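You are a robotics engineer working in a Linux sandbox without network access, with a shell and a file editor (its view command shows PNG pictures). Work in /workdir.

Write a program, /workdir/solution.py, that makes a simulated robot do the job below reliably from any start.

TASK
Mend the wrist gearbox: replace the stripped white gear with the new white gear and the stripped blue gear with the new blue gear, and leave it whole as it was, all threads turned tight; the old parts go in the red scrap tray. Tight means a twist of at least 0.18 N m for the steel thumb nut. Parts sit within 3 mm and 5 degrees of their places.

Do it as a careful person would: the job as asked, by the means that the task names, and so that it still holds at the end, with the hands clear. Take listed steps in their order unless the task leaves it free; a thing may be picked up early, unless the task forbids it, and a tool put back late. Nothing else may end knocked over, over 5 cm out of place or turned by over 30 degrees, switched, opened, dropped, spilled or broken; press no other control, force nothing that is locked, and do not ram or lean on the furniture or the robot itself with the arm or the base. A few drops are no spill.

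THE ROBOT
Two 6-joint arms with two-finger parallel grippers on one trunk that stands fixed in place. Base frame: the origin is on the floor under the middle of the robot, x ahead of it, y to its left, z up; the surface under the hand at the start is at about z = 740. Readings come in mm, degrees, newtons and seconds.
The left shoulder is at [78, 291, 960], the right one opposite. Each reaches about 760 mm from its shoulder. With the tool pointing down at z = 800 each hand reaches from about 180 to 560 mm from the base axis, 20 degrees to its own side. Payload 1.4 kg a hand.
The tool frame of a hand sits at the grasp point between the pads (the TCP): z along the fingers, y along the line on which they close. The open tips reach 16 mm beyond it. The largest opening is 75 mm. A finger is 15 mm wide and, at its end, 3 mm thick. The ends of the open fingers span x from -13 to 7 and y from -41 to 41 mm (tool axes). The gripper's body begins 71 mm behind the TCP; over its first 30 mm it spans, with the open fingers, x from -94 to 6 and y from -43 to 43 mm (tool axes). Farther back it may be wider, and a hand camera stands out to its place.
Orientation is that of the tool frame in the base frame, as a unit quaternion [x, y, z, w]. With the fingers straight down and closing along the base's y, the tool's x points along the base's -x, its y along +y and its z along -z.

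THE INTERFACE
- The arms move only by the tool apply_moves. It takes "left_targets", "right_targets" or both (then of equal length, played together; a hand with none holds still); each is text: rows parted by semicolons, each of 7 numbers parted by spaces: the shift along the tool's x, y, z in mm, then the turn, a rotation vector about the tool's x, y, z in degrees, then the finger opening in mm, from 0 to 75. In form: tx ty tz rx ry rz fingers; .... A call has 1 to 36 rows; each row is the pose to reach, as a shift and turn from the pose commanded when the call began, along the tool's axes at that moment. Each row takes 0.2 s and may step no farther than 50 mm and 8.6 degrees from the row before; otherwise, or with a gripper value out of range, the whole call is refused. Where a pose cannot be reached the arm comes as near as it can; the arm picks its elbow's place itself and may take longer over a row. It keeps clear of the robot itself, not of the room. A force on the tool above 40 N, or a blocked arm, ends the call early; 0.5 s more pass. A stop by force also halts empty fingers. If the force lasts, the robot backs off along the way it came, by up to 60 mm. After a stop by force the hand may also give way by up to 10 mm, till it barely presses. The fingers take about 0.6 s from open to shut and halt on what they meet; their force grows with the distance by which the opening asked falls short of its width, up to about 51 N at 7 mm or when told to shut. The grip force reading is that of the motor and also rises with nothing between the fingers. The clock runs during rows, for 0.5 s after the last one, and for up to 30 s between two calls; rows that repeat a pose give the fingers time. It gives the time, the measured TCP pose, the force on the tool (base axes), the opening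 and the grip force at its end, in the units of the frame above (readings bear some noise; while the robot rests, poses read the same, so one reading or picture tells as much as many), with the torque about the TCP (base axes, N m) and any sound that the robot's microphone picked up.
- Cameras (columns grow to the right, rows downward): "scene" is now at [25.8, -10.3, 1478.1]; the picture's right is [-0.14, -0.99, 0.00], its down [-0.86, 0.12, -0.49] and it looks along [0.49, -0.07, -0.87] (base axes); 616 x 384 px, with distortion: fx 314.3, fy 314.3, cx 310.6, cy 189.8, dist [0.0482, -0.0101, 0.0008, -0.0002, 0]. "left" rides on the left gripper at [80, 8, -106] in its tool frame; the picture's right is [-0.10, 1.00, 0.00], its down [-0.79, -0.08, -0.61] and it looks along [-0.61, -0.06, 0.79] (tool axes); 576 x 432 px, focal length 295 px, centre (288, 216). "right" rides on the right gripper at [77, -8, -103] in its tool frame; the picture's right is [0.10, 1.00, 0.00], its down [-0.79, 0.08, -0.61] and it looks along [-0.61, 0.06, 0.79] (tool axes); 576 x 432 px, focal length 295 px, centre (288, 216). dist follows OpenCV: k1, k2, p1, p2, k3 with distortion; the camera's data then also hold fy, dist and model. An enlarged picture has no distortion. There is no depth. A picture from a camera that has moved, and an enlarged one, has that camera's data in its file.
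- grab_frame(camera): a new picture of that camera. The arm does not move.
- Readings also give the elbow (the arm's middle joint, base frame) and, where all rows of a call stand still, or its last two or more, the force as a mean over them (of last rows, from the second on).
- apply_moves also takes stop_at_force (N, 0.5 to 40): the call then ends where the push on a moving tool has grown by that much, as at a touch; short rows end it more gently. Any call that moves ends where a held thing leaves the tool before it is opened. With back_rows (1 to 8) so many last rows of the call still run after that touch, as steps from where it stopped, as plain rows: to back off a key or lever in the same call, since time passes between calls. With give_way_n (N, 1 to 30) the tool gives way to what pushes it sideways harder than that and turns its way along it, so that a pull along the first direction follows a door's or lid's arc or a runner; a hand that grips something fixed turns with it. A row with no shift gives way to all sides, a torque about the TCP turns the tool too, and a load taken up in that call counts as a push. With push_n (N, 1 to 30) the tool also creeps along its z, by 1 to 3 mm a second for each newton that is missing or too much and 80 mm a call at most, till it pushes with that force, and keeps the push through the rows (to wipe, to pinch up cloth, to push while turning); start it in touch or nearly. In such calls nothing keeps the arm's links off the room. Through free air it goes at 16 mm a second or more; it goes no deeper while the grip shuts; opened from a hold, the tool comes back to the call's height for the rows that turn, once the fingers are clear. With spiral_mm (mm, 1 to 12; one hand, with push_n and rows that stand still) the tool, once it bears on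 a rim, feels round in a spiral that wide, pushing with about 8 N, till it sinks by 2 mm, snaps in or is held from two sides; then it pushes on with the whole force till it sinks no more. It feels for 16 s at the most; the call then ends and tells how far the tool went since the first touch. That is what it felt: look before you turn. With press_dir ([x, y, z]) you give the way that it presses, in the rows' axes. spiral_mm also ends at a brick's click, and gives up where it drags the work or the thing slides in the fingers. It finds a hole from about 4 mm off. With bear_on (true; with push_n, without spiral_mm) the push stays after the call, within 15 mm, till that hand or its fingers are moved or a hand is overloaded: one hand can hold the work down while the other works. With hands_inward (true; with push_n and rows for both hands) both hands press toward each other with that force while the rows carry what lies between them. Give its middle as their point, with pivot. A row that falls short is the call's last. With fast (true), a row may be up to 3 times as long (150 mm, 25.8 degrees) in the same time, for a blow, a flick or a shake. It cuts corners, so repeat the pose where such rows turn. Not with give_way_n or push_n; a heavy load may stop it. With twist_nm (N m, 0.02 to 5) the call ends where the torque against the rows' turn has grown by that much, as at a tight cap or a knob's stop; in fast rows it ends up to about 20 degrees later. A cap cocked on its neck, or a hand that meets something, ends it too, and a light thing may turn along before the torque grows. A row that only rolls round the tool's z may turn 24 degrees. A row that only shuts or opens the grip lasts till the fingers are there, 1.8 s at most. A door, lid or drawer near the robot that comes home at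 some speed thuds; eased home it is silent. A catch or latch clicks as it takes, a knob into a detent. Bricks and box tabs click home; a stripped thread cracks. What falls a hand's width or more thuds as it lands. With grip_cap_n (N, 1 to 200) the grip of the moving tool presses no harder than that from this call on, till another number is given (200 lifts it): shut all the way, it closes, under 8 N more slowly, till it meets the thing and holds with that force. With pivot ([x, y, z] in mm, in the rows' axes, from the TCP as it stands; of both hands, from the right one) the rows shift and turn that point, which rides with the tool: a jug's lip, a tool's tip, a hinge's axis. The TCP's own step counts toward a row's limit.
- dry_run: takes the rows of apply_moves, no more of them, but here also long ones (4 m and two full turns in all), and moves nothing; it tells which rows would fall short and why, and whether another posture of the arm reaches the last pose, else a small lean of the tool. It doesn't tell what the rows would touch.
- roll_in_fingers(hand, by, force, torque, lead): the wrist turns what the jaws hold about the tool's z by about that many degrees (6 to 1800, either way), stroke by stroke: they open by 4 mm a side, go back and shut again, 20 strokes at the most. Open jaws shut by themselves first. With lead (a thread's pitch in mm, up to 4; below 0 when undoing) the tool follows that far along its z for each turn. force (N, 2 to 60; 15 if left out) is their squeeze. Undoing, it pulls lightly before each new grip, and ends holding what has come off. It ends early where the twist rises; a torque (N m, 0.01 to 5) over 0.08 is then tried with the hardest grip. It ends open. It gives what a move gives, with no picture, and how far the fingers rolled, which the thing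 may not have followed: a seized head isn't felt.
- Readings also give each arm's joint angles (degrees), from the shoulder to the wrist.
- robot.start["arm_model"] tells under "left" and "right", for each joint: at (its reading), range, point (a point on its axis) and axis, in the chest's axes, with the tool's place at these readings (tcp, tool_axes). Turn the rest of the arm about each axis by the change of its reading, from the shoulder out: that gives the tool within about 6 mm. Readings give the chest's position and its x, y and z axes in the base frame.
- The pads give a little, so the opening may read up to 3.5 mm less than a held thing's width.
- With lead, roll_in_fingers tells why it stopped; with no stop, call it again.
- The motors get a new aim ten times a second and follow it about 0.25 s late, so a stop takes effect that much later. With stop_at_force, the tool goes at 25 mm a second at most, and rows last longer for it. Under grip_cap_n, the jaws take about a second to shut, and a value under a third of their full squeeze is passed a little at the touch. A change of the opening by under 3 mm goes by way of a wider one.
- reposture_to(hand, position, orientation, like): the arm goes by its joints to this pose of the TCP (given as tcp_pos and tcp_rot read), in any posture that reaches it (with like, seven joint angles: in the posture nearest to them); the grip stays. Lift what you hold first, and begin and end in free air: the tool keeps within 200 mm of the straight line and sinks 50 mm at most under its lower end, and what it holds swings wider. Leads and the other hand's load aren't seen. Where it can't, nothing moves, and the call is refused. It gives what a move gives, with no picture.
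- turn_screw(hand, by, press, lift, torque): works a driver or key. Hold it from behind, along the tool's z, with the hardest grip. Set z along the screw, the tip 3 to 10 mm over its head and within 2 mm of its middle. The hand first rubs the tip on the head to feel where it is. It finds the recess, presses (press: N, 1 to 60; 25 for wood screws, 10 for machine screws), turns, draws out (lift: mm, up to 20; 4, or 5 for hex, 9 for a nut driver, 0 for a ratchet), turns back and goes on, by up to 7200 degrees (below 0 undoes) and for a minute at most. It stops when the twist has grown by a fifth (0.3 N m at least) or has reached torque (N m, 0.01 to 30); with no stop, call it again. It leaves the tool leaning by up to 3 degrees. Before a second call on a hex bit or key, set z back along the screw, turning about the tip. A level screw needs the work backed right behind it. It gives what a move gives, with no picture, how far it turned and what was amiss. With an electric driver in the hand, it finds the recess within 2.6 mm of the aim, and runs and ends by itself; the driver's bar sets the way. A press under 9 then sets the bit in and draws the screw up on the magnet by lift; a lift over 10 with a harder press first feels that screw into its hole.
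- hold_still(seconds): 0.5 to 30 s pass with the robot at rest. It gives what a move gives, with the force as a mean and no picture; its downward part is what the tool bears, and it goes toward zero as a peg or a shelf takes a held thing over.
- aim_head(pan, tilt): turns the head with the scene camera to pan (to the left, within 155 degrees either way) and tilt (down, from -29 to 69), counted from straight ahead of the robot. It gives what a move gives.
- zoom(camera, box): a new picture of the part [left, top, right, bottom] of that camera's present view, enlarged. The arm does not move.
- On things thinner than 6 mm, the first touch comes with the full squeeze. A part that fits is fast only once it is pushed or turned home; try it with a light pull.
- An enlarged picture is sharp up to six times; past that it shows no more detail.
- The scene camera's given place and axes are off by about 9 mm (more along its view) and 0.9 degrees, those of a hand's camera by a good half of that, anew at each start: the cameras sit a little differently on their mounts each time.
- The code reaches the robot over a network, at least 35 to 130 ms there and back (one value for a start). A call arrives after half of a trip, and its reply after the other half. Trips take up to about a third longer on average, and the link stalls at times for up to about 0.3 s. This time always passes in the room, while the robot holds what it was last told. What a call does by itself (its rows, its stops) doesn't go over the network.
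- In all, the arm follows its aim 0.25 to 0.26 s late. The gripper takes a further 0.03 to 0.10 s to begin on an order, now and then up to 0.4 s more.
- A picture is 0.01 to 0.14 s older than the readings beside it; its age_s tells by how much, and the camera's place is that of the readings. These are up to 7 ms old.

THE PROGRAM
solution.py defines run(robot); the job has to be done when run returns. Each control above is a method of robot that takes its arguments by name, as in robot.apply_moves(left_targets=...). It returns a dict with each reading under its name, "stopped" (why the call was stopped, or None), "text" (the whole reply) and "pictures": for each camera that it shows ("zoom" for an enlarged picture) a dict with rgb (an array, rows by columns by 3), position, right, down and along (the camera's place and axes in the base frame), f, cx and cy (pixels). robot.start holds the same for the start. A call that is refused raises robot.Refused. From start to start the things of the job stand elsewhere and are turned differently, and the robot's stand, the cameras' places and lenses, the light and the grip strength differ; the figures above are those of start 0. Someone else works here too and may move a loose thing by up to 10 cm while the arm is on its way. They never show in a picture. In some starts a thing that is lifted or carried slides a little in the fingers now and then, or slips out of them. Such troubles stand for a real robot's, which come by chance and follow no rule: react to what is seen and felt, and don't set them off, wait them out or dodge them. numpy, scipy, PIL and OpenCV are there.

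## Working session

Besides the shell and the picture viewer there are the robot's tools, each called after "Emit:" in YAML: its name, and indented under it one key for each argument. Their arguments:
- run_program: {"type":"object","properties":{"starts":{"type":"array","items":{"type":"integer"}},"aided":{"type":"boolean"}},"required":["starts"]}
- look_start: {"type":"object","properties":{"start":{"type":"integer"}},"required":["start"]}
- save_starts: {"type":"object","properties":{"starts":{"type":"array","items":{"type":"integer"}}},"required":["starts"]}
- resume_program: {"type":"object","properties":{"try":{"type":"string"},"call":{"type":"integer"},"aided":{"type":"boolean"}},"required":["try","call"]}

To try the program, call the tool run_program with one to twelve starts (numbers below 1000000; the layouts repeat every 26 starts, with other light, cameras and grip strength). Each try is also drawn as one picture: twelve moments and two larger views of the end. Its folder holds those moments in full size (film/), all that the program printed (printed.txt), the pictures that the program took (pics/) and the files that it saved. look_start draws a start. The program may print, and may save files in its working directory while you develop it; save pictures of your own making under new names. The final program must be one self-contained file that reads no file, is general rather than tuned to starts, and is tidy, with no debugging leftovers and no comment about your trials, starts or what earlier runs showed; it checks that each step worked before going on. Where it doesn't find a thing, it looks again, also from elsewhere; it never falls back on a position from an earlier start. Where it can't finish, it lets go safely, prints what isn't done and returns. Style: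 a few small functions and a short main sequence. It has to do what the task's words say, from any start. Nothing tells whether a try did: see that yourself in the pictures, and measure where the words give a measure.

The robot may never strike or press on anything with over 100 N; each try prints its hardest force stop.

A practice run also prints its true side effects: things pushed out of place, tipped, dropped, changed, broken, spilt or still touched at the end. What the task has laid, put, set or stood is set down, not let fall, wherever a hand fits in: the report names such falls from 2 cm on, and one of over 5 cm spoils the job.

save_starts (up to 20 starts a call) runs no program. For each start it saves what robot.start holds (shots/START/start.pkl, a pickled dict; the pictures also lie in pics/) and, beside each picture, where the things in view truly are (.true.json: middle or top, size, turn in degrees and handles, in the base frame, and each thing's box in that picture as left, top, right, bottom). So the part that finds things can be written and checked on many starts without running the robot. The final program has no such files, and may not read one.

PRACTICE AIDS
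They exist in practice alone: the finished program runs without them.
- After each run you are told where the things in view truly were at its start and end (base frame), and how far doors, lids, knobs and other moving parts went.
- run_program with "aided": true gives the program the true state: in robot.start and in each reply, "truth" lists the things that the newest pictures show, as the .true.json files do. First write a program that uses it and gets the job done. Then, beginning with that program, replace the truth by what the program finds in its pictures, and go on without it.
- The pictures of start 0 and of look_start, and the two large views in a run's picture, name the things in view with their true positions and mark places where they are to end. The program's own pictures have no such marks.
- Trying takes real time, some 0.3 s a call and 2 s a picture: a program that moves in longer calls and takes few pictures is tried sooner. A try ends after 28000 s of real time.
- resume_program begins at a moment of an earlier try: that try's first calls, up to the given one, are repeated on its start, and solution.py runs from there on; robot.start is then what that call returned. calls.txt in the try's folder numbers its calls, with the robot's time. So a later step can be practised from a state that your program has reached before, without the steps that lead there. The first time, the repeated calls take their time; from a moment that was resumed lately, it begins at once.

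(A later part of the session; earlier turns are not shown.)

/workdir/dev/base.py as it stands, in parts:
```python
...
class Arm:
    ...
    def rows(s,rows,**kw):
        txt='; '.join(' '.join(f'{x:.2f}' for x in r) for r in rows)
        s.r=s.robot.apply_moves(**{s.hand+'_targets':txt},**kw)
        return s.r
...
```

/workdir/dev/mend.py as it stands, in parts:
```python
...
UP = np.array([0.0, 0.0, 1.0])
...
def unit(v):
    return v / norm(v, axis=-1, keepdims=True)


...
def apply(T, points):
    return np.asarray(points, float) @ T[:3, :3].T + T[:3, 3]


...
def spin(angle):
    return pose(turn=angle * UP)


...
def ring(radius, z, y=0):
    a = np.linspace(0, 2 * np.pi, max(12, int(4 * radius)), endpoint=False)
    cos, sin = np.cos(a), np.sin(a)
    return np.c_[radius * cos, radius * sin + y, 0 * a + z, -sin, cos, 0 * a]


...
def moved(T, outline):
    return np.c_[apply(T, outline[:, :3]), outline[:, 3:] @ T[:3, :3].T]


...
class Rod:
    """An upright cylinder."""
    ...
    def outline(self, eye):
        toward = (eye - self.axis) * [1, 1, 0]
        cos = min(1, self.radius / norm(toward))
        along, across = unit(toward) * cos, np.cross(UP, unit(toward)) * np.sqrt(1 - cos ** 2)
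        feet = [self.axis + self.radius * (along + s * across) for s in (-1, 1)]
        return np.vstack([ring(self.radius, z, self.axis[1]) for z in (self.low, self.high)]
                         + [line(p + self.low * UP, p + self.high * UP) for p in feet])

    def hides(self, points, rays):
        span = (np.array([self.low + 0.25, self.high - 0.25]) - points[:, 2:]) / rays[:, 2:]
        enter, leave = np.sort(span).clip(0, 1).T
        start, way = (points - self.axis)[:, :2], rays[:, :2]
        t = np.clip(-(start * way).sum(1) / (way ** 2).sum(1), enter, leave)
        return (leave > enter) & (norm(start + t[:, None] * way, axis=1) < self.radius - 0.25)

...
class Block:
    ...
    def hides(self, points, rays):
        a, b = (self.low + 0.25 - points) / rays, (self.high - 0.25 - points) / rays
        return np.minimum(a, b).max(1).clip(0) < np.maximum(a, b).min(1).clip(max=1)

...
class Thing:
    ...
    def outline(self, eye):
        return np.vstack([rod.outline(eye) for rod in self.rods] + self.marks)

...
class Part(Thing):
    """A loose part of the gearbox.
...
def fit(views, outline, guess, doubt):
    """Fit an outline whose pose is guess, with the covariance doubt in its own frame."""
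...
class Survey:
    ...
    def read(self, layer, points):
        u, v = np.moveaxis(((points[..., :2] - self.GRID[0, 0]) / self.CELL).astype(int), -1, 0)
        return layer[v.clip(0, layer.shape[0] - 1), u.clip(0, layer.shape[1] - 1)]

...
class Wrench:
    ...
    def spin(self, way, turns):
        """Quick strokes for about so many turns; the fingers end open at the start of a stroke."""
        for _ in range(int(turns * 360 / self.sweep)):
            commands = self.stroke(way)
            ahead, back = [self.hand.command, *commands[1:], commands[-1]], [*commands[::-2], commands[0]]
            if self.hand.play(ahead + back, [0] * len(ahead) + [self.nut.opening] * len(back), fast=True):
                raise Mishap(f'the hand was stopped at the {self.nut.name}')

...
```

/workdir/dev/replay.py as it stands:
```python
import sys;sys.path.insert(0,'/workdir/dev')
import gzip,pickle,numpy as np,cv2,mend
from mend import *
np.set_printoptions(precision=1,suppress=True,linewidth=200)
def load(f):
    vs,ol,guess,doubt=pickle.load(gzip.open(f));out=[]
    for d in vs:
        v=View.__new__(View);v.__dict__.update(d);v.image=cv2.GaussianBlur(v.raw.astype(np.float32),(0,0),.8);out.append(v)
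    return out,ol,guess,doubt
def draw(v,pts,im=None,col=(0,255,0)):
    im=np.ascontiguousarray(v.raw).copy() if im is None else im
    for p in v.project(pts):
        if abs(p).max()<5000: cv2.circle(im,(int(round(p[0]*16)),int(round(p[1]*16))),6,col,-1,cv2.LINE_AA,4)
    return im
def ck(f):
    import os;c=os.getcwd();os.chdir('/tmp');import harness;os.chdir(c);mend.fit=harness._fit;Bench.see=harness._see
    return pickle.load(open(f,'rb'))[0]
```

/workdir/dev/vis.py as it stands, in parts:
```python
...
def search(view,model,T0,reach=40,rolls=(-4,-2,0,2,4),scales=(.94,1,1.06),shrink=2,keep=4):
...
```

```bash
cd /workdir; grep -n -A6 "def thumb_nut" dev/mend_v2.py dev/mend_v3.py; cat /tmp/n.py; cat /tmp/st.py; cat dev/harness.py
```

```text
dev/mend_v2.py:214:def thumb_nut(name, y):
dev/mend_v2.py-215-    return Part(name, (y, 88), 100, 4, 25, top=ring(13, 15), tint=(-0.4, -0.3, -0.2),
dev/mend_v2.py-216-                rods=[Rod(12.95, 4.8, 15)], bulk=[Rod(8.1, 0, 4.8)],
dev/mend_v2.py-217-                marks=[ring(8.1, 0), ring(3.2, 15), moved(spin(15), ring(3.2, 15))])
dev/mend_v2.py-218-
dev/mend_v2.py-219-
dev/mend_v2.py-220-def bearing_bar():
--
dev/mend_v3.py:243:def thumb_nut(name, y):
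dev/mend_v3.py-244-    return Part(name, (y, 88), 100, (4, 25), (10, 25), top=ring(13, 15), tint=(-0.4, -0.3, -0.2),
dev/mend_v3.py-245-                rods=[Rod(13, 5, 15), Rod(7.3, 0, 5)],
dev/mend_v3.py-246-                marks=[moved(spin(angle), ring(3.2, z)) for angle in (0, 15) for z in (0, 15)])
dev/mend_v3.py-247-
dev/mend_v3.py-248-
dev/mend_v3.py-249-def bearing_bar():
import glob,re,sys,numpy as np
for f in sorted(glob.glob('runs/%s*/log.txt'%sys.argv[1])):
    L=open(f).read().split('\n');on=False
    for i,l in enumerate(L):
        if '> install' in l:
            j=next(j for j in range(i,len(L)) if ' see ' in L[j] or 'PRINT' in L[j])
            on='nut' in L[j] and ' see ' in L[j]
            if on:
                o=L[j+1];g=lambda s,k:np.array(re.search(k+r' \[(.*?)\]',s).group(1).split(),float)
                e=g(L[j],'est-true')+g(o,' d')[:3] if 'est-true' in L[j] else ''
                print('\n',f[9:-8],l.split()[-1],L[j].split()[0],'sc',L[j].split()[7],o.split()[4],'d',g(L[j],' d')[:3],'lean',g(L[j],'lean'),'e-t',np.round(e,1),end=' ')
        m=re.search(r'< slide_on .*nut to seat \[(.*)\]',l)
        if m and on: v=m.group(1).split();print('(%s %s%s)'%(v[0],v[1],' IN' if float(v[2])<8 else ''),end='')
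print()
import glob,re,sys
for f in sorted(glob.glob('runs/0[2]*/log.txt')+glob.glob('runs/019*/log.txt')):
    L=open(f).read().split('\n');out=[]
    for i,l in enumerate(L):
        if '> slide_on' in l:
            j=i+1;s=''
            while j<len(L) and ' . ' in L[j]:
                s+='S' if 'push_n' in L[j] else 't' if "20}" in L[j] else 'u' if "30}" in L[j] else 'x' if 'stopped' in L[j] else 'o';j+=1
            m=re.search(r'< line_up (.*?) to seat \[(.*)\]',L[i-1]);
            out.append('%s:%s'%(m.group(1).replace(' gear','').replace(' thumb','').replace('bearing ','').replace('new ',''),s))
    if out: print(f[5:-8],' | '.join(out))
"""Development wrapper: logs, overlays, checkpoints."""
import gzip,sys,os,json,pickle,time,traceback
sys.path.insert(0,'/workdir/dev')
import numpy as np, cv2
import mend
from mend import *
np.set_printoptions(precision=1,suppress=True,linewidth=220)
LOG=open('log.txt','a')
class G: quiet=False; rng=None; drop=None; robot=None; n=0; clock=0; truth=None; bench=None; shots=0; gy=None
def log(*a): print('%4d %5.0f'%(G.n,G.clock),*a,file=LOG,flush=True)
class Proxy:
    def __getattr__(s,name):
        if name.startswith('__'): raise AttributeError(name)
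        f=getattr(G.robot,name)
        if name in('start','Refused'): return f
        def call(**k):
            dropped=inject(name,k)
            try: r=f(**k)
            except G.robot.Refused as e:
                log('REFUSED',name,str(e)[:200]);raise
            G.n+=1;G.clock=r.get('clock',G.clock)
            if r.get('truth'): G.truth=r['truth']
            if name in('apply_moves','reposture_to'):
                h=k.get('hand') or ('left' if 'left_targets' in k else 'right')
                rows=k.get(h+'_targets','').split(';')
                extra=[l for l in r['text'].split('\n') if not l.startswith(('left_','right_','left joints','right joints','clock','chest','head pan'))]
                extra=' '.join(extra).replace('Moved.','').replace(': the force on the tool changed by as much as was asked; the commanded pose now lies on the row\'s line, as far along as the tool got','')
                log('  .',h[0],name[:3],len(rows),' '.join('%.0f'%float(v) for v in rows[-1].split()),{a:b for a,b in k.items() if a in('stop_at_force','twist_nm','push_n','fast','grip_cap_n')} or '','=>',np.array(r[h+'_tcp_pos']),'o',r[h+'_opening'],'F',np.array(r[h+'_ft_force']).round(),'Mz',r[h+'_moment'][2],'e%.0f'%r[h+'_joint angles'][3],extra[:260])
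            if dropped:
                G.robot.hold_still(seconds=1);G.n+=2;r=dict(G.robot.apply_moves(**{h+'_targets':'0 0 0 0 0 0 0'}),stopped='injected')
            return r
        return call
def inject(name,k):
    """Practice only: let the held part go somewhere on its way."""
    if name!='apply_moves' or G.drop is None: return
    h=next((h for h in G.bench.hands if h.part and h.name+'_targets' in k),None)
    if h is None or 'push_n' in k: return
    rows=[r.split() for r in k[h.name+'_targets'].split(';')];last=np.zeros(3)
    if float(rows[0][6])>0: return
    for i,r in enumerate(rows):
        p=np.array(r[:3],float);G.drop-=norm(p-last);last=p
        if G.drop<0:
            for q in rows[i:]: q[6]='%.1f'%(h.part.width+10)
            k[h.name+'_targets']=';'.join(' '.join(q) for q in rows[:i+2]);G.drop=None
            G.lost=h.part;log('DROP',h.part.name,'about',apply(h.command@pose(p)@inv(h.grasp),(0,0,0)));return True
def true_of(thing,place):
    if not G.truth: return ''
    name=thing.name.replace('new ','').replace('left ','steel ').replace('right ','steel ')
    ts=[np.array(t['centre']) for t in G.truth if t['name']==name and 'centre' in t]
    if G.gy is None:
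        for t in G.truth:
            if t['name']=='bearing bar': G.gy=round(t['centre'][1]/50)*50
    if not ts or G.bench.box.pose is None or G.gy is None: return ''
    top=max([thing.height]+[r.high for r in thing.rods])
    est=apply(inv(G.bench.box.pose)@place,top/2*UP)+(490,G.gy,740)
    t=min(ts,key=lambda t:norm(t-est))
    return 'est-true %s'%(est-t)
def overlay(view,outline,T,tag):
    im=view.image.clip(0,255).astype(np.uint8)[...,::-1].copy()
    seen,uv,n=view.trace(moved(T,outline))
    for p in uv: cv2.circle(im,(int(round(p[0]*16)),int(round(p[1]*16))),6,(0,255,0),-1,cv2.LINE_AA,4)
    cv2.putText(im,tag,(4,14),0,.45,(0,255,255),1)
    os.makedirs('ov',exist_ok=True);cv2.imwrite('ov/%04d.jpg'%G.n,im)
_vi=View.__init__
def vi(v,p,*a): _vi(v,p,*a);v.raw=p['rgb']
View.__init__=vi
_fit=mend.fit
def fit_(views,outline,guess,doubt):
    if G.quiet: return _fit(views,outline,guess,doubt)
    r=_fit(views,outline,guess,doubt);G.last=(r,twist(inv(guess)@r[0]))
    overlay(views[-1],outline,r[0],'        %.2f'%(r[1]))
    vs=[dict(v.__dict__,image=None) for v in views];pickle.dump((vs,outline,guess,doubt),gzip.open('ov/%04d.pkl.gz'%G.n,'wb',1));return r
mend.fit=fit_
_see=Bench.see
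def see(b,camera,thing,guess,doubt):
    T,s=_see(b,camera,thing,guess,doubt)
    log('see',camera.name,thing.name,'%.2f'%s,T[:3,3],'lean',gap(T,pose(turn=heading(T[:3,0])*UP))[3:5],'d',gap(T,guess),true_of(thing,T));return T,s
Bench.see=see
_cor=Hand.correct
def cor(h,*a):
    before=h.pose()
    try: _cor(h,*a)
    finally: log('orient',h.name,'%.2f'%G.last[0][1],'d',gap(h.pose(),before),'off',gap(h.pose(),h.read_pose()))
Hand.correct=cor
_fm=Hand.find_mount
def fm(h):
    try: _fm(h)
    finally: log('mount',h.name,'%.2f'%G.last[0][1],h.mount[:3,3])
Hand.find_mount=fm
def traced(owner,name):
    f=getattr(owner,name)
    def g(*a,**k):
        log('>',name,*[getattr(x,'name',x) for x in a if isinstance(x,(str,Thing,Hand,int,float))])
        r=f(*a,**k)
        for h in G.bench.hands:
            if h.part and h.part.pose is not None and name in('line_up','slide_on','draw_off','pull_off'):
                log('<',name,h.part.name,'to seat',twist(inv(G.bench.box.pose@h.part.seat)@h.part.pose))
        return r
    setattr(owner,name,g)
for o,ns in((mend,'pick put install line_up slide_on set_down lay_aside draw_off release check_tray'),(Wrench,'approach spin pull_off tighten'),(Bench,'find hunt')):
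    for n in ns.split():
        if hasattr(o,n): traced(o,n)
_lr=Bench.look_round
def lr(b,cam,part,point,reach):
    t0=time.time();G.quiet=True
    try: e,s,T=_lr(b,cam,part,point,reach)
    finally: G.quiet=False
    log('look_round',cam.name,part.name,point[:2],'%.0fs %.2f'%(time.time()-t0,s),*((T[:3,3],'tip %d'%tipped(T),true_of(part,T)) if s else ()))
    if s>.4:
        overlay(G.view,b.outline(part,T,G.view.eye),T,'%.2f'%s);pickle.dump((b,cam.name,part.name,point,dict(G.view.__dict__,image=None)),gzip.open('ov/%04d.hunt.gz'%G.n,'wb',1))
    return e,s,T
Bench.look_round=lr
_zoom=Camera.zoom
def zoom(*a): G.view=_zoom(*a);return G.view
Camera.zoom=zoom
_note=Bench.note
def note(b,part,T):
    _note(b,part,T);log('note',part.name,part.where,'tip %d'%tipped(T),[(t['centre'],t['tilt']) for t in G.truth or () if t['name']==short(part) and 'centre' in t])
Bench.note=note
def short(p): return p.name.replace('new ','').replace('left ','steel ').replace('right ','steel ')
_pp=Bench.plan_pick
def pp(b,part,goal):
    t0=time.time();h,tool=_pp(b,part,goal);log('plan',h.name,'%.0fs tilt %d head %d slope %.2f needed %d width %d'%(time.time()-t0,tilt_of(tool),heading(-tool[:3,0]),tool[2,1],tilt_of(inv(part.pose)@tool),part.width));return h,tool
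Bench.plan_pick=pp
def say(*a): log('PRINT',*a);print(G.n,*a)
mend.print=say
def run(robot):
    G.robot=robot;cfg=json.load(open('/workdir/dev/cfg.json'));t0=time.time()
    if cfg.get('resume'):
        bench,i,G.n,G.gy=pickle.load(open('/workdir/'+cfg['resume'],'rb'))
    else: bench,i=Bench(Proxy()),0
    G.bench=bench
    if cfg.get('exp'):
        import exp;getattr(exp,cfg['exp'])(sys.modules[__name__])
    todo=list(steps(bench))
    try:
        for k in range(i,min(len(todo),cfg.get('until',99))):
            name,fn,*a=todo[k]
            keep=bench.survey
            pickle.dump((bench,k,G.n,G.gy),open('ck%02d.pkl'%k,'wb'))
            G.rng=np.random.default_rng([k,int(abs(bench.box.pose[0,3])*100) if k else 0,cfg.get('seed',0)])
            G.drop=G.rng.uniform(*cfg['drop']) if k in cfg.get('steps',()) and G.rng.random()<cfg.get('p',1) else None
            log('==== STEP',k,name,'real %.0f'%(time.time()-t0));fn(bench,*a)
        else: say('done')
    except (Mishap,Stuck,robot.Refused) as e: say('STOPPED in step',k,name,repr(e))
    except Exception: say('CRASH in step',k,traceback.format_exc()[-900:]);return
    if cfg.get('until',99)==99: withdraw(bench)
    log('end real %.0f'%(time.time()-t0))
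```

```bash
cd /workdir; python3 /tmp/n.py 028; python3 /tmp/n.py 027; python3 /tmp/n.py 022; cat dev/regress.py; cat dev/nutfit.py | head -60
```

```text
 start10 left 360 sc 0.76 0.59 d [ 0.4  4.2 -0. ] lean [-0.1  0.7] e-t [-0.1  0.3 -0.1] (2.4 0.1)(-2.9 0.7)(-1.1 1.7)(-0.6 -1.)(1.4 1.8 IN)
 start10 right 475 sc 0.69 0.70 d [ 1.5 -5.   0.4] lean [-0.   0.5] e-t [ 0.3  0.1 -0.3] (-0.4 0.4 IN)
 start11 left 427 sc 0.74 0.68 d [-0.5 -0.8  0.1] lean [-0.6  0.3] e-t [-0.4 -0.5  0.4] (0.1 0. IN)
 start11 left 500 sc 0.66 0.65 d [-0.4 -0.4  0. ] lean [-0.4  0.6] e-t [-0.7 -1.5  1.5] (0.3 0.)(-1.5 0.2)(0.8 1.7)(1.3 -1.)(-0.2 0.9)(0.6 0.4)(0.1 0.3)
 start11 left 568 sc 0.65 0.63 d [-0.1  0.2  0. ] lean [0.3 0.5] e-t [0.  0.3 1.4] (-0.2 -0.3 IN)
 start18 right 352 sc 0.71 0.62 d [-0.7  0.2  0.3] lean [0.2 0.3] e-t [ 0.1 -0.4  0.1] (-1.4 1.3 IN)
 start18 right 425 sc 0.74 0.63 d [-0.5 -1.2 -0. ] lean [0.4 1.1] e-t [-0.5  0.1  0.3] (-0.3 -0.1 IN)
 start22 left 346 sc 0.69 0.59 d [-0.4  0.2 -0.2] lean [-0.1  0.5] e-t [-1.   1.3 -0.4] (0.5 0.)(-1.5 0.3)(0.1 1.6)(-0.4 -1.2)(1.3 -0.3)(-0.9 1.4 IN)
 start22 right 464 sc 0.69 0.65 d [-1.4 -0.2  0.5] lean [-0.7  0.2] e-t [-0.6  0.2  0.4] (-0.2 -0.2 IN)
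 start23 left 360 sc 0.76 0.63 d [ 0.7  2.3 -0.8] lean [0.2 0.7] e-t [-0.5 -0.1  0.5] (-0.2 -0.4 IN)
 start23 right 433 sc 0.73 0.64 d [ 0.4 -3.3  0.2] lean [-1.   0.5] e-t [-0.6 -0.3 -0.5] (-1.6 0.3 IN)
 start24 right 352 sc 0.65 0.68 d [-0.8  0.   0.6] lean [-0.5  0.6] e-t [ 0.6 -0.9  0. ] (-0.5 -0.5 IN)
 start24 right 425 sc 0.67 0.66 d [ 0.2 -2.3  0.5] lean [0.  0.9] e-t [-0.9 -0.4  0.1] (-1.5 0.5 IN)
 start25 left 372 sc 0.72 0.65 d [-0.5  0.4  0.6] lean [0.9 0.1] e-t [-0.7  0.5  0.4] (0.1 -0.1)(-0.5 1.2 IN)
 start25 right 518 sc 0.68 0.61 d [-1.2 -0.2  0.1] lean [-0.2  0.7] e-t [-0.5 -0.4  0.5] (-0.4 -0.4 IN)
 start8 right 355 sc 0.70 0.64 d [ 1.1 -3.4 -0.1] lean [-0.7  0.5] e-t [ 0.4 -0.7  0.9] (-1.1 -0.9)(-0.9 0.8 IN)
 start8 right 437 sc 0.74 0.57 d [ 0.1 -0.4  0.6] lean [0.2 0.3] e-t [ 0.3 -0.9 -0.1] (-0.5 0.2)(-0.6 -0.5 IN)

 start14 right 347 sc 0.75 0.68 d [-0.4  0.5  0.3] lean [0.1 1. ] e-t [-0.3  0.3  1.1] (-0.6 0.1 IN)
 start14 right 422 sc 0.72 0.69 d [-1.3  1.   0.1] lean [0.1 0.8] e-t [ 0.4 -0.3 -0.1] (-1.1 -0.9)(-0.3 -0.3 IN)
 start15 left 348 sc 0.68 0.68 d [-0.7  0.9  0.5] lean [-0.1  0.6] e-t [-0.2 -0.4  0.1] (-0.6 0.1 IN)
 start15 left 421 sc 0.65 0.72 d [-1.3 -0.5  1.5] lean [0.9 0.4] e-t [-0.5 -0.1  0.8] (0.1 -0.8)(-1.4 -0.5 IN)
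 start20 right 356 sc 0.71 0.63 d [-1.  -0.6 -2.3] lean [-0.1 -0.1] e-t [-0.3  0.9  0.6] (1.2 -0.1)(-1. 0.6 IN)
 start20 right 437 sc 0.70 0.59 d [-0.9 -1.1  0.1] lean [0.4 0. ] e-t [-0.1  1.  -0.5] (-0.7 -0.6 IN)
 start21 left 353 sc 0.70 0.68 d [-0.8  1.   0.1] lean [-0.3  0.4] e-t [ 0.7  1.2 -0.5] (0.1 0.5 IN)
 start21 right 424 sc 0.70 0.67 d [ 0.2 -2.4  0.5] lean [0.4 0.2] e-t [-0.1 -0.1 -0.4] (-1. 0.4 IN)

 start1 right 349 sc 0.64 0.63 d [-0.1  0.5 -0. ] lean [0.1 0.3] e-t [1.4 0.  0. ] (0.5 -0.8 IN)
 start1 right 414 sc 0.65 0.62 d [ 0.3 -0.1  0.6] lean [-1.  -0.6] e-t [ 1.3  0.2 -0.1] (0.4 -0.2 IN)
 start3 left 362 sc 0.62 0.69 d [ 0.2  0.4 -0.3] lean [-0.7  0.2] e-t [ 0.1 -0.1 -0.9] (0.1 -0.1 IN)
 start3 left 424 sc 0.62 0.64 d [ 0.2 -0.1 -0.2] lean [0.  0.3] e-t [ 1.  -0.5 -0.8] (-0.3 -1.1 IN)
 start4 left 344 sc 0.63 0.73 d [ 1.2  5.6 -1.1] lean [-0.4 -0.2] e-t [ 0.3 -0.3 -1.4] (-0.6 -1.6 IN)
 start4 right 412 sc 0.65 0.66 d [-0.1 -1.7  0. ] lean [ 0.2 -0.2] e-t [ 0.3  1.1 -0.7] (0.2 -0.2 IN)
 start57 right 341 sc 0.60 0.67 d [ 0.4  0.4 -0.5] lean [0.3 0.2] e-t [ 0.8 -0.7  0.1] (-0. 1.4 IN)
 start57 right 403 sc 0.67 0.62 d [ 0.6 -1.  -0.5] lean [0.3 0.1] e-t [ 0.6  0.2 -0.6] (0.5 0.1 IN)
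 start6 left 353 sc 0.62 0.66 d [-0.2  0.2 -0.6] lean [-0. -0.] e-t [ 0.7 -0.7 -0.4] (0.2 -1.4 IN)
 start6 left 416 sc 0.62 0.66 d [ 0.5  0.3 -0. ] lean [-0.6 -0.2] e-t [ 1.1 -0.1 -0.6] (0.6 -0.8 IN)
 start68 right 381 sc 0.62 0.65 d [-0.4 -0.3 -0.9] lean [0.1 0. ] e-t [1.  0.3 0.3] (-0.2 0.2 IN)
 start68 right 446 sc 0.64 0.67 d [ 0.  -0.8 -0.5] lean [ 0.2 -0.7] e-t [0.8 0.4 0.1] (0.2 -0.7 IN)
import sys,glob,re,time;sys.path.insert(0,'/workdir/dev')
from replay import *
import mend_v2 as old
for d in sys.argv[1:]:
    kinds={}
    for l in open(d+'/log.txt'):
        w=l.split()
        if len(w)>4 and w[2] in('see','orient','mount'): kinds[int(w[0])]=re.sub(r' \d.*','',' '.join(w[2:8])).replace('left','hand').replace('right','hand').replace('stripped ','').replace('new ','')
    for f in sorted(glob.glob(d+'/ov/*.pkl.gz')):
        n=int(f[-11:-7]);vs,ol,g,db=load(f)
        A,a,_=old.fit(vs,ol,g,db);B,b,_=mend.fit(vs,ol,g,db);e=gap(A,B)
        print('%s|%s|%d|%.2f|%.2f|%.1f|%.1f'%(kinds.get(n,'?'),d[-7:],n,a,b,norm(e[:3]),norm(e[3:5])),flush=True)
import sys;sys.path.insert(0,'/workdir/dev')
from vis import *
from bundle import bundle
from boxfit import ringn
from tile import tile
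import json,time,glob
from PIL import Image
np.set_printoptions(precision=2,suppress=True,linewidth=200)
def lp(f):
    p=json.load(open(f+'.json'));p['rgb']=np.array(Image.open(f+'.png').convert('RGB'));return p
def nut(eye,p):
    r,z,cr,b=p
    E=np.vstack([ringn((0,0,15),r,50),ringn((0,0,z),r,50),ringn((0,0,15),b,20),ringn((0,0,0),cr,40),flanks(eye,0,0,r,5,15,step=1.5)])
    return E,~hidden(E[:,:3],eye,[(0,0,r,z,15),(0,0,cr,0,z)])
p0=[12.95,4.7,9,3.1]
Z=sorted(glob.glob('runs/014_start0/pics/*zoom.json'))
D=[]
for f,c in((Z[3],(388,128,740)),(Z[4],(488,140,852.5)),(Z[6],(495,141,840))):
    p=lp(f[:-5]);v=View(p);T0=inv(campose(p))@pose(c)
    m=lambda eye:(lambda E,k:E[k])(*nut(eye,p0))
    cand=[fit([v],m,T,4,5,3,T[:3,3]) for T in search(v,m,T0,120,(-3,0,3),(.88,.92,.96,1,1.04,1.08,1.12),keep=8)]
    T,sc,info=max(cand,key=lambda c:c[1]);print(f,np.array([c[1] for c in cand]));D.append(dict(v=v,T=T))
n=4;x=np.r_[p0,np.zeros(6*len(D))];x0=x.copy();items=[]
for k,d in enumerate(D):
    def fn(x,d=d,k=k):
        z=x[n+6*k:n+6*k+6];T=d['T']@pose(z[:3],turn(z[3:]))
        return T,*nut(inv(d['T'])[:3,3],x[:4])
    d['fn']=fn;items.append((d['v'],fn,list(range(n))+list(range(n+6*k,n+6*k+6))))
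sd=np.r_[.03,.5,2,.3,np.ones(6*len(D))*3]
x,s=bundle(x,items,lambda x:(x-x0)/sd,[4,3,2,1.5,1,1,1]);print(x[:4],s[:4])
ims=[]
for d in D:
    m=lambda eye:(lambda E,k:E[k])(*nut(eye,x[:4]))
    T,sc,info=fit([d['v']],m,d['fn'](x)[0],3,3,1.5,d['T'][:3,3]);print(sc,np.sqrt(np.diag(info['cov']))*[57,57,57,1,1,1])
    ims.append(draw(d['v'],T,info['E'],1.5,info)[50:550,150:720])
tile(ims,'dev/t.png',3)
```

```bash
cd /workdir; cat dev/replay.py; cat > /tmp/nb.py <<'EOF'
import sys,glob,re;sys.path.insert(0,'/workdir/dev')
from replay import *
import mend
from mend import *
np.set_printoptions(precision=2,suppress=True,linewidth=200)
def mk(R,lo,cr,holes,collar_rod=True):
    return Part('n',(0,88),100,(4,25),(10,25),top=ring(13,15),tint=(0,0,0),rods=[Rod(R,lo,15)]+([Rod(cr,0,lo)] if collar_rod else []),bulk=[] if collar_rod else [Rod(cr,0,lo)],
      marks=[moved(spin(a),ring(3.2,z)) for a in (0,15) for z in holes]+([] if collar_rod else [ring(cr,0)]))
M={'cur':mk(13,5,7.3,(0,15)),'v2':mk(12.95,4.8,8.1,(15,),False),'r12.9':mk(12.9,5,7.3,(0,15)),'r13.1':mk(13.1,5,7.3,(0,15))}
out={k:[] for k in M};g=lambda s,k:np.array(re.search(k+r' \[(.*?)\]',s).group(1).split(),float)
for f in sorted(glob.glob('runs/02[278]*/log.txt')):
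    L=open(f).read().split('\n')
    for i,l in enumerate(L):
        if '> install' in l:
            j=next(j for j in range(i,len(L)) if ' see ' in L[j] or 'PRINT' in L[j])
            if 'nut' in L[j] and ' see ' in L[j] and 'est-true' in L[j]:
                e=g(L[j],'est-true')+g(L[j+1],' d')[:3];n=int(L[j].split()[0])
                try: vs,ol,gs,db=load(f[:-7]+'ov/%04d.pkl.gz'%n)
                except Exception as x: print('no',f,n);continue
                logged=np.array(re.search(r'\d\.\d\d \[(.*?)\]',L[j]).group(1).split(),float)
                s=f[5:-8]
                for k,m in M.items():
                    eye=apply(inv(gs),vs[0].eye);rows=m.outline(eye);rows=rows[~m.hides(rows[:,:3],eye,np.eye(4))]
                    T,sc,_=fit(vs,rows,gs,db);ee=e+T[:3,3]-logged
                    ray=unit((T[:3,3]-vs[0].eye)*[1,1,0]);v=np.array([ee@ray,ee@np.cross(UP,ray),ee[2],sc]);out[k].append(v);s+=' %s %s'%(k,v)
                print(s,flush=True)
for k,v in out.items(): print(k,np.mean(v,0),np.std(v,0))
EOF
python3 /tmp/nb.py
```

```text
import sys;sys.path.insert(0,'/workdir/dev')
import gzip,pickle,numpy as np,cv2,mend
from mend import *
np.set_printoptions(precision=1,suppress=True,linewidth=200)
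def load(f):
    vs,ol,guess,doubt=pickle.load(gzip.open(f));out=[]
    for d in vs:
        v=View.__new__(View);v.__dict__.update(d);v.image=cv2.GaussianBlur(v.raw.astype(np.float32),(0,0),.8);out.append(v)
    return out,ol,guess,doubt
def draw(v,pts,im=None,col=(0,255,0)):
    im=np.ascontiguousarray(v.raw).copy() if im is None else im
    for p in v.project(pts):
        if abs(p).max()<5000: cv2.circle(im,(int(round(p[0]*16)),int(round(p[1]*16))),6,col,-1,cv2.LINE_AA,4)
    return im
def ck(f):
    import os;c=os.getcwd();os.chdir('/tmp');import harness;os.chdir(c);mend.fit=harness._fit;Bench.see=harness._see
    return pickle.load(open(f,'rb'))[0]
022_start1 cur [ 0.31 -0.52  0.51  0.73] v2 [ 1.27 -0.52 -0.    0.64] r12.9 [-0.08 -0.51  0.8   0.78] r13.1 [ 0.68 -0.52  0.25  0.66]
022_start1 cur [ 0.31 -0.19  0.38  0.72] v2 [ 1.26 -0.18 -0.13  0.67] r12.9 [ 0.   -0.18  0.61  0.78] r13.1 [ 0.65 -0.19  0.13  0.66]
022_start3 cur [-0.82 -0.09 -0.41  0.69] v2 [ 0.13 -0.1  -0.92  0.62] r12.9 [-1.16 -0.1  -0.17  0.74] r13.1 [-0.51 -0.08 -0.64  0.62]
022_start3 cur [ 0.12 -0.05 -0.31  0.69] v2 [ 1.08 -0.05 -0.83  0.62] r12.9 [-0.25 -0.05 -0.05  0.76] r13.1 [ 0.68 -0.05 -0.68  0.62]
022_start4 cur [-0.5  -0.21 -1.01  0.69] v2 [ 0.38 -0.21 -1.44  0.64] r12.9 [-0.89 -0.22 -0.74  0.74] r13.1 [-0.19 -0.19 -1.22  0.63]
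022_start4 cur [-0.35  0.84 -0.16  0.69] v2 [ 0.65  0.87 -0.7   0.65] r12.9 [-0.7   0.87  0.09  0.74] r13.1 [ 0.11  0.84 -0.47  0.62]
022_start57 cur [-0.33 -0.91  0.56  0.65] v2 [ 0.52 -0.92  0.08  0.6 ] r12.9 [-0.7  -0.92  0.84  0.69] r13.1 [-0.01 -0.93  0.32  0.58]
022_start57 cur [-0.28  0.03 -0.09  0.7 ] v2 [ 0.61  0.03 -0.6   0.67] r12.9 [-0.68  0.02  0.22  0.75] r13.1 [ 0.13  0.04 -0.4   0.64]
022_start6 cur [ 0.01 -0.25  0.06  0.65] v2 [ 0.94 -0.29 -0.44  0.62] r12.9 [-0.31 -0.27  0.31  0.72] r13.1 [ 0.36 -0.22 -0.19  0.6 ]
022_start6 cur [-0.3   0.46 -0.01  0.67] v2 [ 0.96  0.45 -0.58  0.61] r12.9 [-0.55  0.46  0.14  0.72] r13.1 [-0.15  0.44 -0.12  0.6 ]
022_start68 cur [0.21 0.   0.72 0.65] v2 [1.   0.03 0.3  0.61] r12.9 [-0.17  0.01  0.99  0.72] r13.1 [ 0.54 -0.01  0.48  0.58]
022_start68 cur [-0.1   0.22  0.61  0.67] v2 [0.84 0.26 0.1  0.64] r12.9 [-0.45  0.25  0.86  0.74] r13.1 [0.31 0.19 0.33 0.61]
027_start14 cur [-0.17  0.39  1.11  0.75] v2 [0.72 0.39 0.66 0.69] r12.9 [-0.45  0.38  1.32  0.78] r13.1 [0.15 0.39 0.89 0.67]
027_start14 cur [ 0.23 -0.49 -0.08  0.72] v2 [ 1.35 -0.48 -0.67  0.63] r12.9 [ 0.   -0.49  0.1   0.75] r13.1 [ 0.49 -0.49 -0.27  0.66]
027_start15 cur [ 0.   -0.41  0.05  0.68] v2 [ 0.74 -0.41 -0.32  0.64] r12.9 [-0.37 -0.41  0.32  0.73] r13.1 [ 0.42 -0.41 -0.23  0.61]
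027_start15 cur [-0.44 -0.29  0.79  0.65] v2 [ 0.54 -0.32  0.26  0.58] r12.9 [-0.66 -0.32  0.96  0.68] r13.1 [-0.09 -0.27  0.55  0.59]
027_start20 cur [-0.05  0.93  0.57  0.71] v2 [0.93 0.95 0.08 0.67] r12.9 [-0.24  0.94  0.71  0.77] r13.1 [0.18 0.91 0.4  0.65]
027_start20 cur [ 0.13  1.   -0.47  0.7 ] v2 [ 1.29  1.04 -1.03  0.63] r12.9 [-0.08  1.   -0.31  0.74] r13.1 [ 0.33  0.98 -0.61  0.64]
027_start21 cur [ 0.12  1.36 -0.51  0.7 ] v2 [ 1.14  1.33 -1.03  0.63] r12.9 [-0.19  1.36 -0.29  0.74] r13.1 [ 0.39  1.37 -0.7   0.63]
027_start21 cur [-0.18 -0.09 -0.43  0.7 ] v2 [ 0.87 -0.1  -0.97  0.63] r12.9 [-0.43 -0.1  -0.24  0.74] r13.1 [ 0.11 -0.09 -0.65  0.63]
028_start10 cur [-0.2   0.23 -0.05  0.76] v2 [ 0.95  0.2  -0.66  0.69] r12.9 [-0.49  0.21  0.15  0.79] r13.1 [ 0.06  0.24 -0.24  0.72]
028_start10 cur [ 0.3  -0.04 -0.34  0.69] v2 [ 1.23 -0.02 -0.83  0.63] r12.9 [-0.07 -0.03 -0.09  0.75] r13.1 [ 0.65 -0.03 -0.59  0.62]
028_start11 cur [-0.23 -0.58  0.44  0.74] v2 [ 0.89 -0.59 -0.11  0.61] r12.9 [-0.5  -0.59  0.63  0.77] r13.1 [-0.05 -0.59  0.3   0.68]
028_start11 cur [ 0.03 -1.59  1.55  0.66] v2 [ 1.18 -1.56  0.96  0.6 ] r12.9 [-0.24 -1.58  1.74  0.7 ] r13.1 [ 0.28 -1.6   1.37  0.59]
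028_start11 cur [-0.12  0.24  1.43  0.65] v2 [1.03 0.28 0.84 0.6 ] r12.9 [-0.37  0.26  1.6   0.7 ] r13.1 [0.09 0.22 1.27 0.58]
028_start18 cur [-0.05 -0.38  0.06  0.71] v2 [ 0.84 -0.39 -0.46  0.68] r12.9 [-0.42 -0.38  0.36  0.75] r13.1 [ 0.31 -0.38 -0.22  0.65]
028_start18 cur [-0.45  0.18  0.35  0.74] v2 [ 0.61  0.19 -0.27  0.7 ] r12.9 [-0.68  0.18  0.55  0.79] r13.1 [-0.16  0.18  0.11  0.68]
028_start22 cur [-1.48  0.76 -0.43  0.69] v2 [-0.45  0.75 -0.95  0.65] r12.9 [-1.68  0.76 -0.27  0.72] r13.1 [-1.26  0.75 -0.59  0.65]
028_start22 cur [-0.5   0.39  0.44  0.69] v2 [ 0.59  0.36 -0.11  0.58] r12.9 [-0.87  0.37  0.7   0.72] r13.1 [-0.31  0.38  0.3   0.63]
028_start23 cur [-0.44 -0.3   0.51  0.76] v2 [ 0.61 -0.29 -0.03  0.64] r12.9 [-0.73 -0.29  0.72  0.78] r13.1 [-0.21 -0.31  0.33  0.69]
028_start23 cur [-0.7  -0.07 -0.48  0.73] v2 [ 0.48 -0.07 -1.09  0.65] r12.9 [-0.85 -0.08 -0.36  0.77] r13.1 [-0.48 -0.07 -0.65  0.67]
028_start24 cur [-0.07 -1.08 -0.03  0.65] v2 [ 1.01 -1.08 -0.61  0.62] r12.9 [-0.38 -1.09  0.19  0.72] r13.1 [ 0.26 -1.07 -0.26  0.6 ]
028_start24 cur [-0.99 -0.03  0.1   0.67] v2 [ 0.15 -0.05 -0.47  0.62] r12.9 [-1.31 -0.05  0.34  0.74] r13.1 [-0.7  -0.07 -0.09  0.6 ]
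028_start25 cur [-0.87  0.21  0.39  0.72] v2 [ 0.01  0.19 -0.09  0.65] r12.9 [-1.24  0.2   0.66  0.76] r13.1 [-0.44  0.23  0.08  0.65]
028_start25 cur [-0.58 -0.24  0.53  0.68] v2 [ 0.22 -0.23  0.08  0.64] r12.9 [-0.85 -0.23  0.75  0.73] r13.1 [-0.27 -0.24  0.29  0.63]
028_start8 cur [ 0.14 -0.83  0.92  0.7 ] v2 [ 1.03 -0.83  0.41  0.66] r12.9 [-0.15 -0.83  1.15  0.75] r13.1 [ 0.38 -0.83  0.71  0.65]
028_start8 cur [-0.01 -0.93 -0.15  0.74] v2 [ 0.8  -0.93 -0.61  0.7 ] r12.9 [-0.42 -0.93  0.17  0.79] r13.1 [ 0.34 -0.93 -0.42  0.66]
cur [-0.22 -0.06  0.19  0.7 ] [0.39 0.6  0.56 0.03]
v2 [ 0.77 -0.06 -0.33  0.64] [0.39 0.6  0.56 0.03]
r12.9 [-0.53 -0.06  0.42  0.74] [0.38 0.6  0.56 0.03]
r13.1 [ 0.08 -0.07 -0.03  0.63] [0.42 0.6  0.56 0.03]
```

```bash
cd /workdir; cat > /tmp/nc.py <<'EOF'
import sys,glob,re;sys.path.insert(0,'/workdir/dev')
from replay import *
np.set_printoptions(precision=1,suppress=True,linewidth=200)
g=lambda s,k:np.array(re.search(k+r' \[(.*?)\]',s).group(1).split(),float)
rows=[]
for f in sorted(glob.glob('runs/02[278]*/log.txt')):
    L=open(f).read().split('\n');on=False
    for i,l in enumerate(L):
        if '> install' in l:
            j=next(j for j in range(i,len(L)) if ' see ' in L[j] or 'PRINT' in L[j])
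            on='nut' in L[j] and ' see ' in L[j] and 'est-true' in L[j]
            if on:
                e=g(L[j],'est-true')+g(L[j+1],' d')[:3];n=int(L[j].split()[0]);vs,ol,gs,db=load(f[:-7]+'ov/%04d.pkl.gz'%n)
                ray=unit((gs[:3,3]-vs[0].eye)*[1,1,0]);R=np.array([ray,np.cross(UP,ray)])[:,:2];k=0
        if on and '< line_up' in l: lu=g(l,'seat')
        if on and '< slide_on' in l:
            v=g(l,'seat');rows.append((f[5:8],k,*(R@lu[:2]),*(R@v[:2]),*(R@e[:2]),v[2]<8));k+=1
for b in ('022','027','028'):
  for r in rows:
    if r[0]==b: print(r[0],r[1],'aim',np.array(r[2:4]),'end',np.array(r[4:6]),'e',np.array(r[6:8]),'true aim',np.array(r[2:4])-r[6:8],'IN' if r[-1] else '')
EOF
python3 /tmp/nc.py
```

```text
022 0 aim [ 0.1 -0. ] end [ 0.2 -0.9] e [ 1.3 -0.5] true aim [-1.2  0.5] IN
022 0 aim [0.3 0. ] end [ 0.3 -0.3] e [ 1.3 -0.2] true aim [-1.   0.2] IN
022 0 aim [ 0.1 -0.1] end [ 0.1 -0.1] e [ 0.1 -0.1] true aim [-0.  0.] IN
022 0 aim [ 0.  -0.3] end [ 0.1 -1.1] e [ 1.1 -0.1] true aim [-1.1 -0.2] IN
022 0 aim [-0.3  0.1] end [ 0.1 -1.7] e [ 0.4 -0.2] true aim [-0.7  0.3] IN
022 0 aim [-0.3 -0.1] end [ 0.1 -0.3] e [0.7 0.9] true aim [-1. -1.] IN
022 0 aim [-0.4 -0.1] end [0.5 1.3] e [ 0.5 -0.9] true aim [-0.9  0.8] IN
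022 0 aim [-0.8 -0.6] end [ 0.5 -0. ] e [0.6 0.1] true aim [-1.4 -0.7] IN
022 0 aim [-0.3 -0.4] end [ 0.8 -1.2] e [ 0.9 -0.3] true aim [-1.2 -0.1] IN
022 0 aim [-0.2  0.2] end [ 0.9 -0.4] e [1.  0.5] true aim [-1.2 -0.3] IN
022 0 aim [-0.2  0.1] end [-0.1  0.2] e [1. 0.] true aim [-1.2  0. ] IN
022 0 aim [ 0.4 -0.3] end [ 0.1 -0.7] e [0.9 0.3] true aim [-0.5 -0.5] IN
027 0 aim [-0.5  0.6] end [-0.5  0.4] e [-0.1  0.4] true aim [-0.3  0.2] IN
027 0 aim [-0.2 -0.1] end [-1.4 -0.3] e [ 0.2 -0.4] true aim [-0.4  0.3] 
027 1 aim [-1.2  1.1] end [-0.4 -0.1] e [ 0.2 -0.4] true aim [-1.5  1.5] IN
027 0 aim [ 1.3 -0. ] end [-0.6 -0.1] e [-0.  -0.4] true aim [1.3 0.4] IN
027 0 aim [0.1 0.2] end [ 0.4 -0.7] e [-0.4 -0.3] true aim [0.6 0.5] 
027 1 aim [-1.6 -1.2] end [-1.1 -1. ] e [-0.4 -0.3] true aim [-1.1 -0.9] IN
027 0 aim [ 1.3 -0.2] end [ 1.1 -0.4] e [-0.   0.9] true aim [ 1.3 -1.1] 
027 1 aim [-1.   0.2] end [-0.8  0.9] e [-0.   0.9] true aim [-1.  -0.8] IN
027 0 aim [-0.1 -0.4] end [-0.8 -0.5] e [0.1 1. ] true aim [-0.2 -1.4] IN
027 0 aim [ 0.2 -0.1] end [-0.1  0.5] e [0.2 1.4] true aim [ 0.  -1.5] IN
027 0 aim [ 0.4 -0.3] end [-0.8  0.8] e [-0.1 -0.1] true aim [ 0.6 -0.2] IN
028 0 aim [0.3 0.2] end [2.2 1. ] e [-0.2  0.2] true aim [0.5 0. ] 
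028 1 aim [-1.5 -0.7] end [-3.  -0.4] e [-0.2  0.2] true aim [-1.3 -1. ] 
028 2 aim [-0.3  1.2] end [-1.7  1.2] e [-0.2  0.2] true aim [-0.1  0.9] 
028 3 aim [ 0.9 -0.8] end [-0.2 -1.2] e [-0.2  0.2] true aim [ 1.1 -1.1] 
028 4 aim [1.1 0.9] end [0.6 2.2] e [-0.2  0.2] true aim [1.3 0.6] IN
028 0 aim [ 0.1 -0.7] end [-0.2  0.5] e [ 0.3 -0.1] true aim [-0.2 -0.7] IN
028 0 aim [-0.3  0.1] end [0.1 0. ] e [-0.2 -0.6] true aim [-0.1  0.7] IN
028 0 aim [0.1 0. ] end [0.3 0.1] e [-0.  -1.7] true aim [0.1 1.7] 
028 1 aim [-1.4 -0.5] end [-1.4 -0.5] e [-0.  -1.7] true aim [-1.4  1.1] 
028 2 aim [0.1 1.3] end [0.  1.9] e [-0.  -1.7] true aim [0.1 2.9] 
028 3 aim [ 2.4 -1.3] end [ 1.6 -0.4] e [-0.  -1.7] true aim [2.4 0.3] 
028 4 aim [0.8 0.2] end [-0.6  0.7] e [-0.  -1.7] true aim [0.8 1.9] 
028 5 aim [-0.7  0.9] end [0.4 0.6] e [-0.  -1.7] true aim [-0.7  2.5] 
028 6 aim [-0.5 -0.9] end [-0.   0.3] e [-0.  -1.7] true aim [-0.5  0.8] 
028 0 aim [0. 0.] end [-0.1 -0.4] e [-0.1  0.3] true aim [ 0.1 -0.3] IN
028 0 aim [-0.4 -0.1] end [-0.9  1.7] e [-0.  -0.4] true aim [-0.4  0.3] IN
028 0 aim [0.1 0.1] end [-0.3 -0. ] e [-0.5  0.2] true aim [ 0.6 -0.1] IN
028 0 aim [ 0.2 -0.2] end [0.5 0.2] e [-1.4  0.8] true aim [ 1.7 -1. ] 
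028 1 aim [-1.5 -0.5] end [-1.5 -0.3] e [-1.4  0.8] true aim [-0.1 -1.2] 
028 2 aim [0.2 1. ] end [-0.6  1.5] e [-1.4  0.8] true aim [1.7 0.2] 
028 3 aim [ 0.9 -1.2] end [ 0.1 -1.3] e [-1.4  0.8] true aim [ 2.3 -2. ] 
028 4 aim [0.7 0.6] end [1.3 0.3] e [-1.4  0.8] true aim [ 2.2 -0.2] 
028 5 aim [-0.9  1. ] end [-1.4  0.9] e [-1.4  0.8] true aim [0.5 0.2] IN
028 0 aim [0.1 0.3] end [-0.3 -0.1] e [-0.5  0.4] true aim [ 0.6 -0.1] IN
028 0 aim [-0.3 -0.3] end [-0.  -0.4] e [-0.4 -0.3] true aim [ 0.1 -0.1] IN
028 0 aim [-0.4  0.2] end [-1.3  0.9] e [-0.7 -0. ] true aim [0.3 0.2] IN
028 0 aim [-0.3 -0. ] end [-0.7 -0.1] e [-0.1 -1.1] true aim [-0.2  1. ] IN
028 0 aim [0.2 0.2] end [-1.2  1. ] e [-1. -0.] true aim [1.2 0.3] IN
028 0 aim [0.5 0.2] end [ 0.1 -0.1] e [-0.8  0.2] true aim [ 1.3 -0. ] 
028 1 aim [-1.2 -0.3] end [-0.9  0.9] e [-0.8  0.2] true aim [-0.4 -0.5] IN
028 0 aim [-0.3  0.3] end [-0.5 -0.3] e [-0.6 -0.2] true aim [0.3 0.5] IN
028 0 aim [-0.1  0.3] end [-1.4 -0.4] e [ 0.1 -0.8] true aim [-0.2  1.1] 
028 1 aim [-1.2  0.9] end [-0.5  1.1] e [ 0.1 -0.8] true aim [-1.3  1.7] IN
028 0 aim [0.2 0. ] end [-0.4  0.4] e [-0.  -0.9] true aim [0.2 1. ] 
028 1 aim [-1.1 -0.2] end [-0.7 -0.3] e [-0.  -0.9] true aim [-1.1  0.7] IN
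```

```bash
cd /workdir; python3 /tmp/st.py | tail -14; grep -n "left the tool" -B6 -A6 runs/028_start25/log.txt | cut -c1-230 | head -60
```

```text
025_start12 white:xtx | blue:xtx | brass:x | bar:x | left nut:x | right nut:x
025_start19 white:xx | blue:x | brass:o | bar:o | left nut:xtxSxSxSxt | left nut:x | right nut:xtxSxSoto
027_start14 white:xto | blue:xto | brass:x | bar:x | left nut:x | right nut:xxx | right nut:x
027_start15 white:x | blue:xto | brass:x | bar:o | left nut:x | right nut:xxo | right nut:x
027_start20 white:x | blue:x | brass:x | bar:x | left nut:xxx | left nut:x | right nut:x
027_start21 white:xtxtototo | blue:x | brass:x | bar:x | left nut:x | right nut:x
028_start10 white:xxx | white:xxuuutxuuto | blue:xo | brass:x | bar:xo | left nut:xxx | left nut:xxx | left nut:xxuutx | left nut:xxx | left nut:xo | right nut:o
028_start11 white:o | blue:o | brass:x | bar:x | left nut:x | right nut:xxx | right nut:xxx | right nut:xxx | right nut:xxx | right nut:xxx | right nut:xxx | right nut:xxx | right nut:x
028_start18 white:xuutxuuto | blue:xo | brass:o | bar:x | left nut:x | right nut:x
028_start22 white:x | blue:x | brass:x | bar:x | left nut:xxx | left nut:xxx | left nut:xxx | left nut:xxx | left nut:xxx | left nut:x | right nut:o
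028_start23 white:xo | blue:x | brass:xuutxuto | bar:x | left nut:o | right nut:x
028_start24 white:xuuto | blue:xo | brass:x | bar:x | left nut:xo | right nut:x
028_start25 white:x | blue:xxx | blue:xuto | brass:o | bar:x | left nut:xxx | left nut:xo | right nut:x
028_start8 white:xuuto | blue:x | brass:o | bar:o | left nut:xxx | left nut:x | right nut:xxx | right nut:x
333- 293   540   . r app 1 -1 0 -2 0 0 0 0 {'stop_at_force': 20} => [397.3  93.1 767.1] o 22.7 F [ 5.  6. -2.] Mz -0.02 e68 
334- 293   540 > put right gearbox
335- 293   540 > install right
336- 294   542   . r app 5 -48 2 -129 0 0 0 0  => [394.3  94.  902.4] o 0.0 F [-4. -4. -2.] Mz -0.01 e49 
337- 294   542 PRINT the brass gear slipped out of the fingers
338- 294   542 > hunt brass gear
339: 295   543   . r app 21 403 -369 -198 16 -2 46 0  => [394.5  94.9 903.7] o 0.0 F [-3. -3. -0.] Mz 0.02 e49 stopped in row 1 (right hand): the held thing left the tool; the commanded pose is now the measured one
340: 295   543 PRINT the right arm was stopped: stopped in row 1 (right hand): the held thing left the tool; the commanded pose is now the measured one
341- 295   543 > hunt brass gear
342- 296   544   . r rep 1   => [394.5  94.8 903.3] o 0.0 F [3. 4. 0.] Mz 0.04 e49 
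343- 297   549   . r app 21 403 -370 -200 16 -2 46 0  => [ 224.1 -461.8  947.2] o 0.0 F [-1.  1. -1.] Mz -0.01 e126 
344- 302   550 see scene brass gear 0.18 [499.3  24.3 795.8] lean [-1.1 -1.2] d [-5.   8.6 -3.2 -1.1 -1.2  0.2] est-true [ 96.8 -91.7  55.8]
345- 303   550 look_round scene brass gear [389.3 111.3] 10s 0.66 [400.7 117.8 740. ] tip 0 est-true [-2.   1.3  0. ]
346- 304   550 look_round scene brass gear [400.7 117.8] 12s 0.63 [400.8 117.8 740.1] tip 0 est-true [-1.8  1.3  0.1]
--
515- 449   808   . l app 1 -1 -0 -2 0 -0 -0 0 {'stop_at_force': 20} => [354.7 -15.7 761.1] o 24.4 F [-0. -0. -2.] Mz 0.03 e109 
516- 449   808 > put left gearbox
517- 449   808 > install left
518- 450   809   . l app 5 -64 -0 -125 0 -0 -0 0  => [355.5 -17.5 902.3] o 0.0 F [ 2. -0. -3.] Mz -0.08 e96 
519- 450   809 PRINT the right thumb nut slipped out of the fingers
520- 450   809 > hunt right thumb nut
521: 451   810   . l app 18 416 103 -261 -31 5 -70 0  => [355.2 -17.  902.4] o 0.0 F [-2.  2. -1.] Mz 0.03 e96 stopped in row 1 (left hand): the held thing left the tool; the commanded pose is now the measured one
522: 451   810 PRINT the left arm was stopped: stopped in row 1 (left hand): the held thing left the tool; the commanded pose is now the measured one
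523- 451   810 > hunt right thumb nut
524- 452   811   . l rep 1   => [354.9 -16.7 902.6] o 0.0 F [1. 0. 0.] Mz 0.0 e96 
525- 453   815   . l app 18 416 105 -262 -31 5 -70 0  => [220.6 464.9 946.3] o 0.0 F [ 0. -1. -0.] Mz 0.05 e126 
526- 458   816 see scene right thumb nut 0.24 [498.3 -42.3 830. ] lean [ 0.3 -1.1] d [-5.7 -1.4 -4.   0.3 -1.1  0. ] est-true [  -5.8 -177.5    2.5]
527- 459   816 look_round scene right thumb nut [289.4  85.8] 13s 0.69 [292.1  89.9 755.2] tip 179 est-true [-4.5  0.9  0.7]
528- 460   816 look_round scene right thumb nut [292.1  89.9] 24s 0.67 [292.1  89.9 755.2] tip 178 est-true [-4.4  0.8  0.7]
```

```bash
cd /workdir; for k in "white gear" "blue gear" "brass gear" "bearing bar"; do echo $k; sed "s/on='nut' in/on='$k' in/" /tmp/nc.py > /tmp/nc2.py; cat >> /tmp/nc2.py <<'EOF'
a=np.array([r[2:8] for r in rows if r[1]==0]);print('MEAN aim,end,e',a.mean(0),'SD',a.std(0),len(a))
EOF
python3 /tmp/nc2.py | grep -v "IN$" ; done
```

```text
white gear
028 0 aim [-0.1  0. ] end [0.6 0.2] e [-0.7  0.3] true aim [ 0.6 -0.3] 
MEAN aim,end,e [ 0.   0.1 -0.6 -0.5  0.1  0.2] SD [0.3 0.3 0.6 0.8 0.5 0.4] 19
blue gear
028 0 aim [-0.2 -0. ] end [ 0.1 -0.3] e [-0.2 -0.5] true aim [-0.   0.5] 
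MEAN aim,end,e [ 0.1  0.1 -0.5  0.1  0.1  0.5] SD [0.4 0.3 0.8 0.7 0.3 0.8] 18
brass gear
MEAN aim,end,e [-0.2  0.1 -0.2  0.3  0.5  0. ] SD [0.5 0.4 0.9 0.9 0.5 0.6] 18
bearing bar
MEAN aim,end,e [ 0.  -0.1  0.   0.2  0.4  0.1] SD [0.4 0.5 0.8 0.5 0.7 0.4] 18
```

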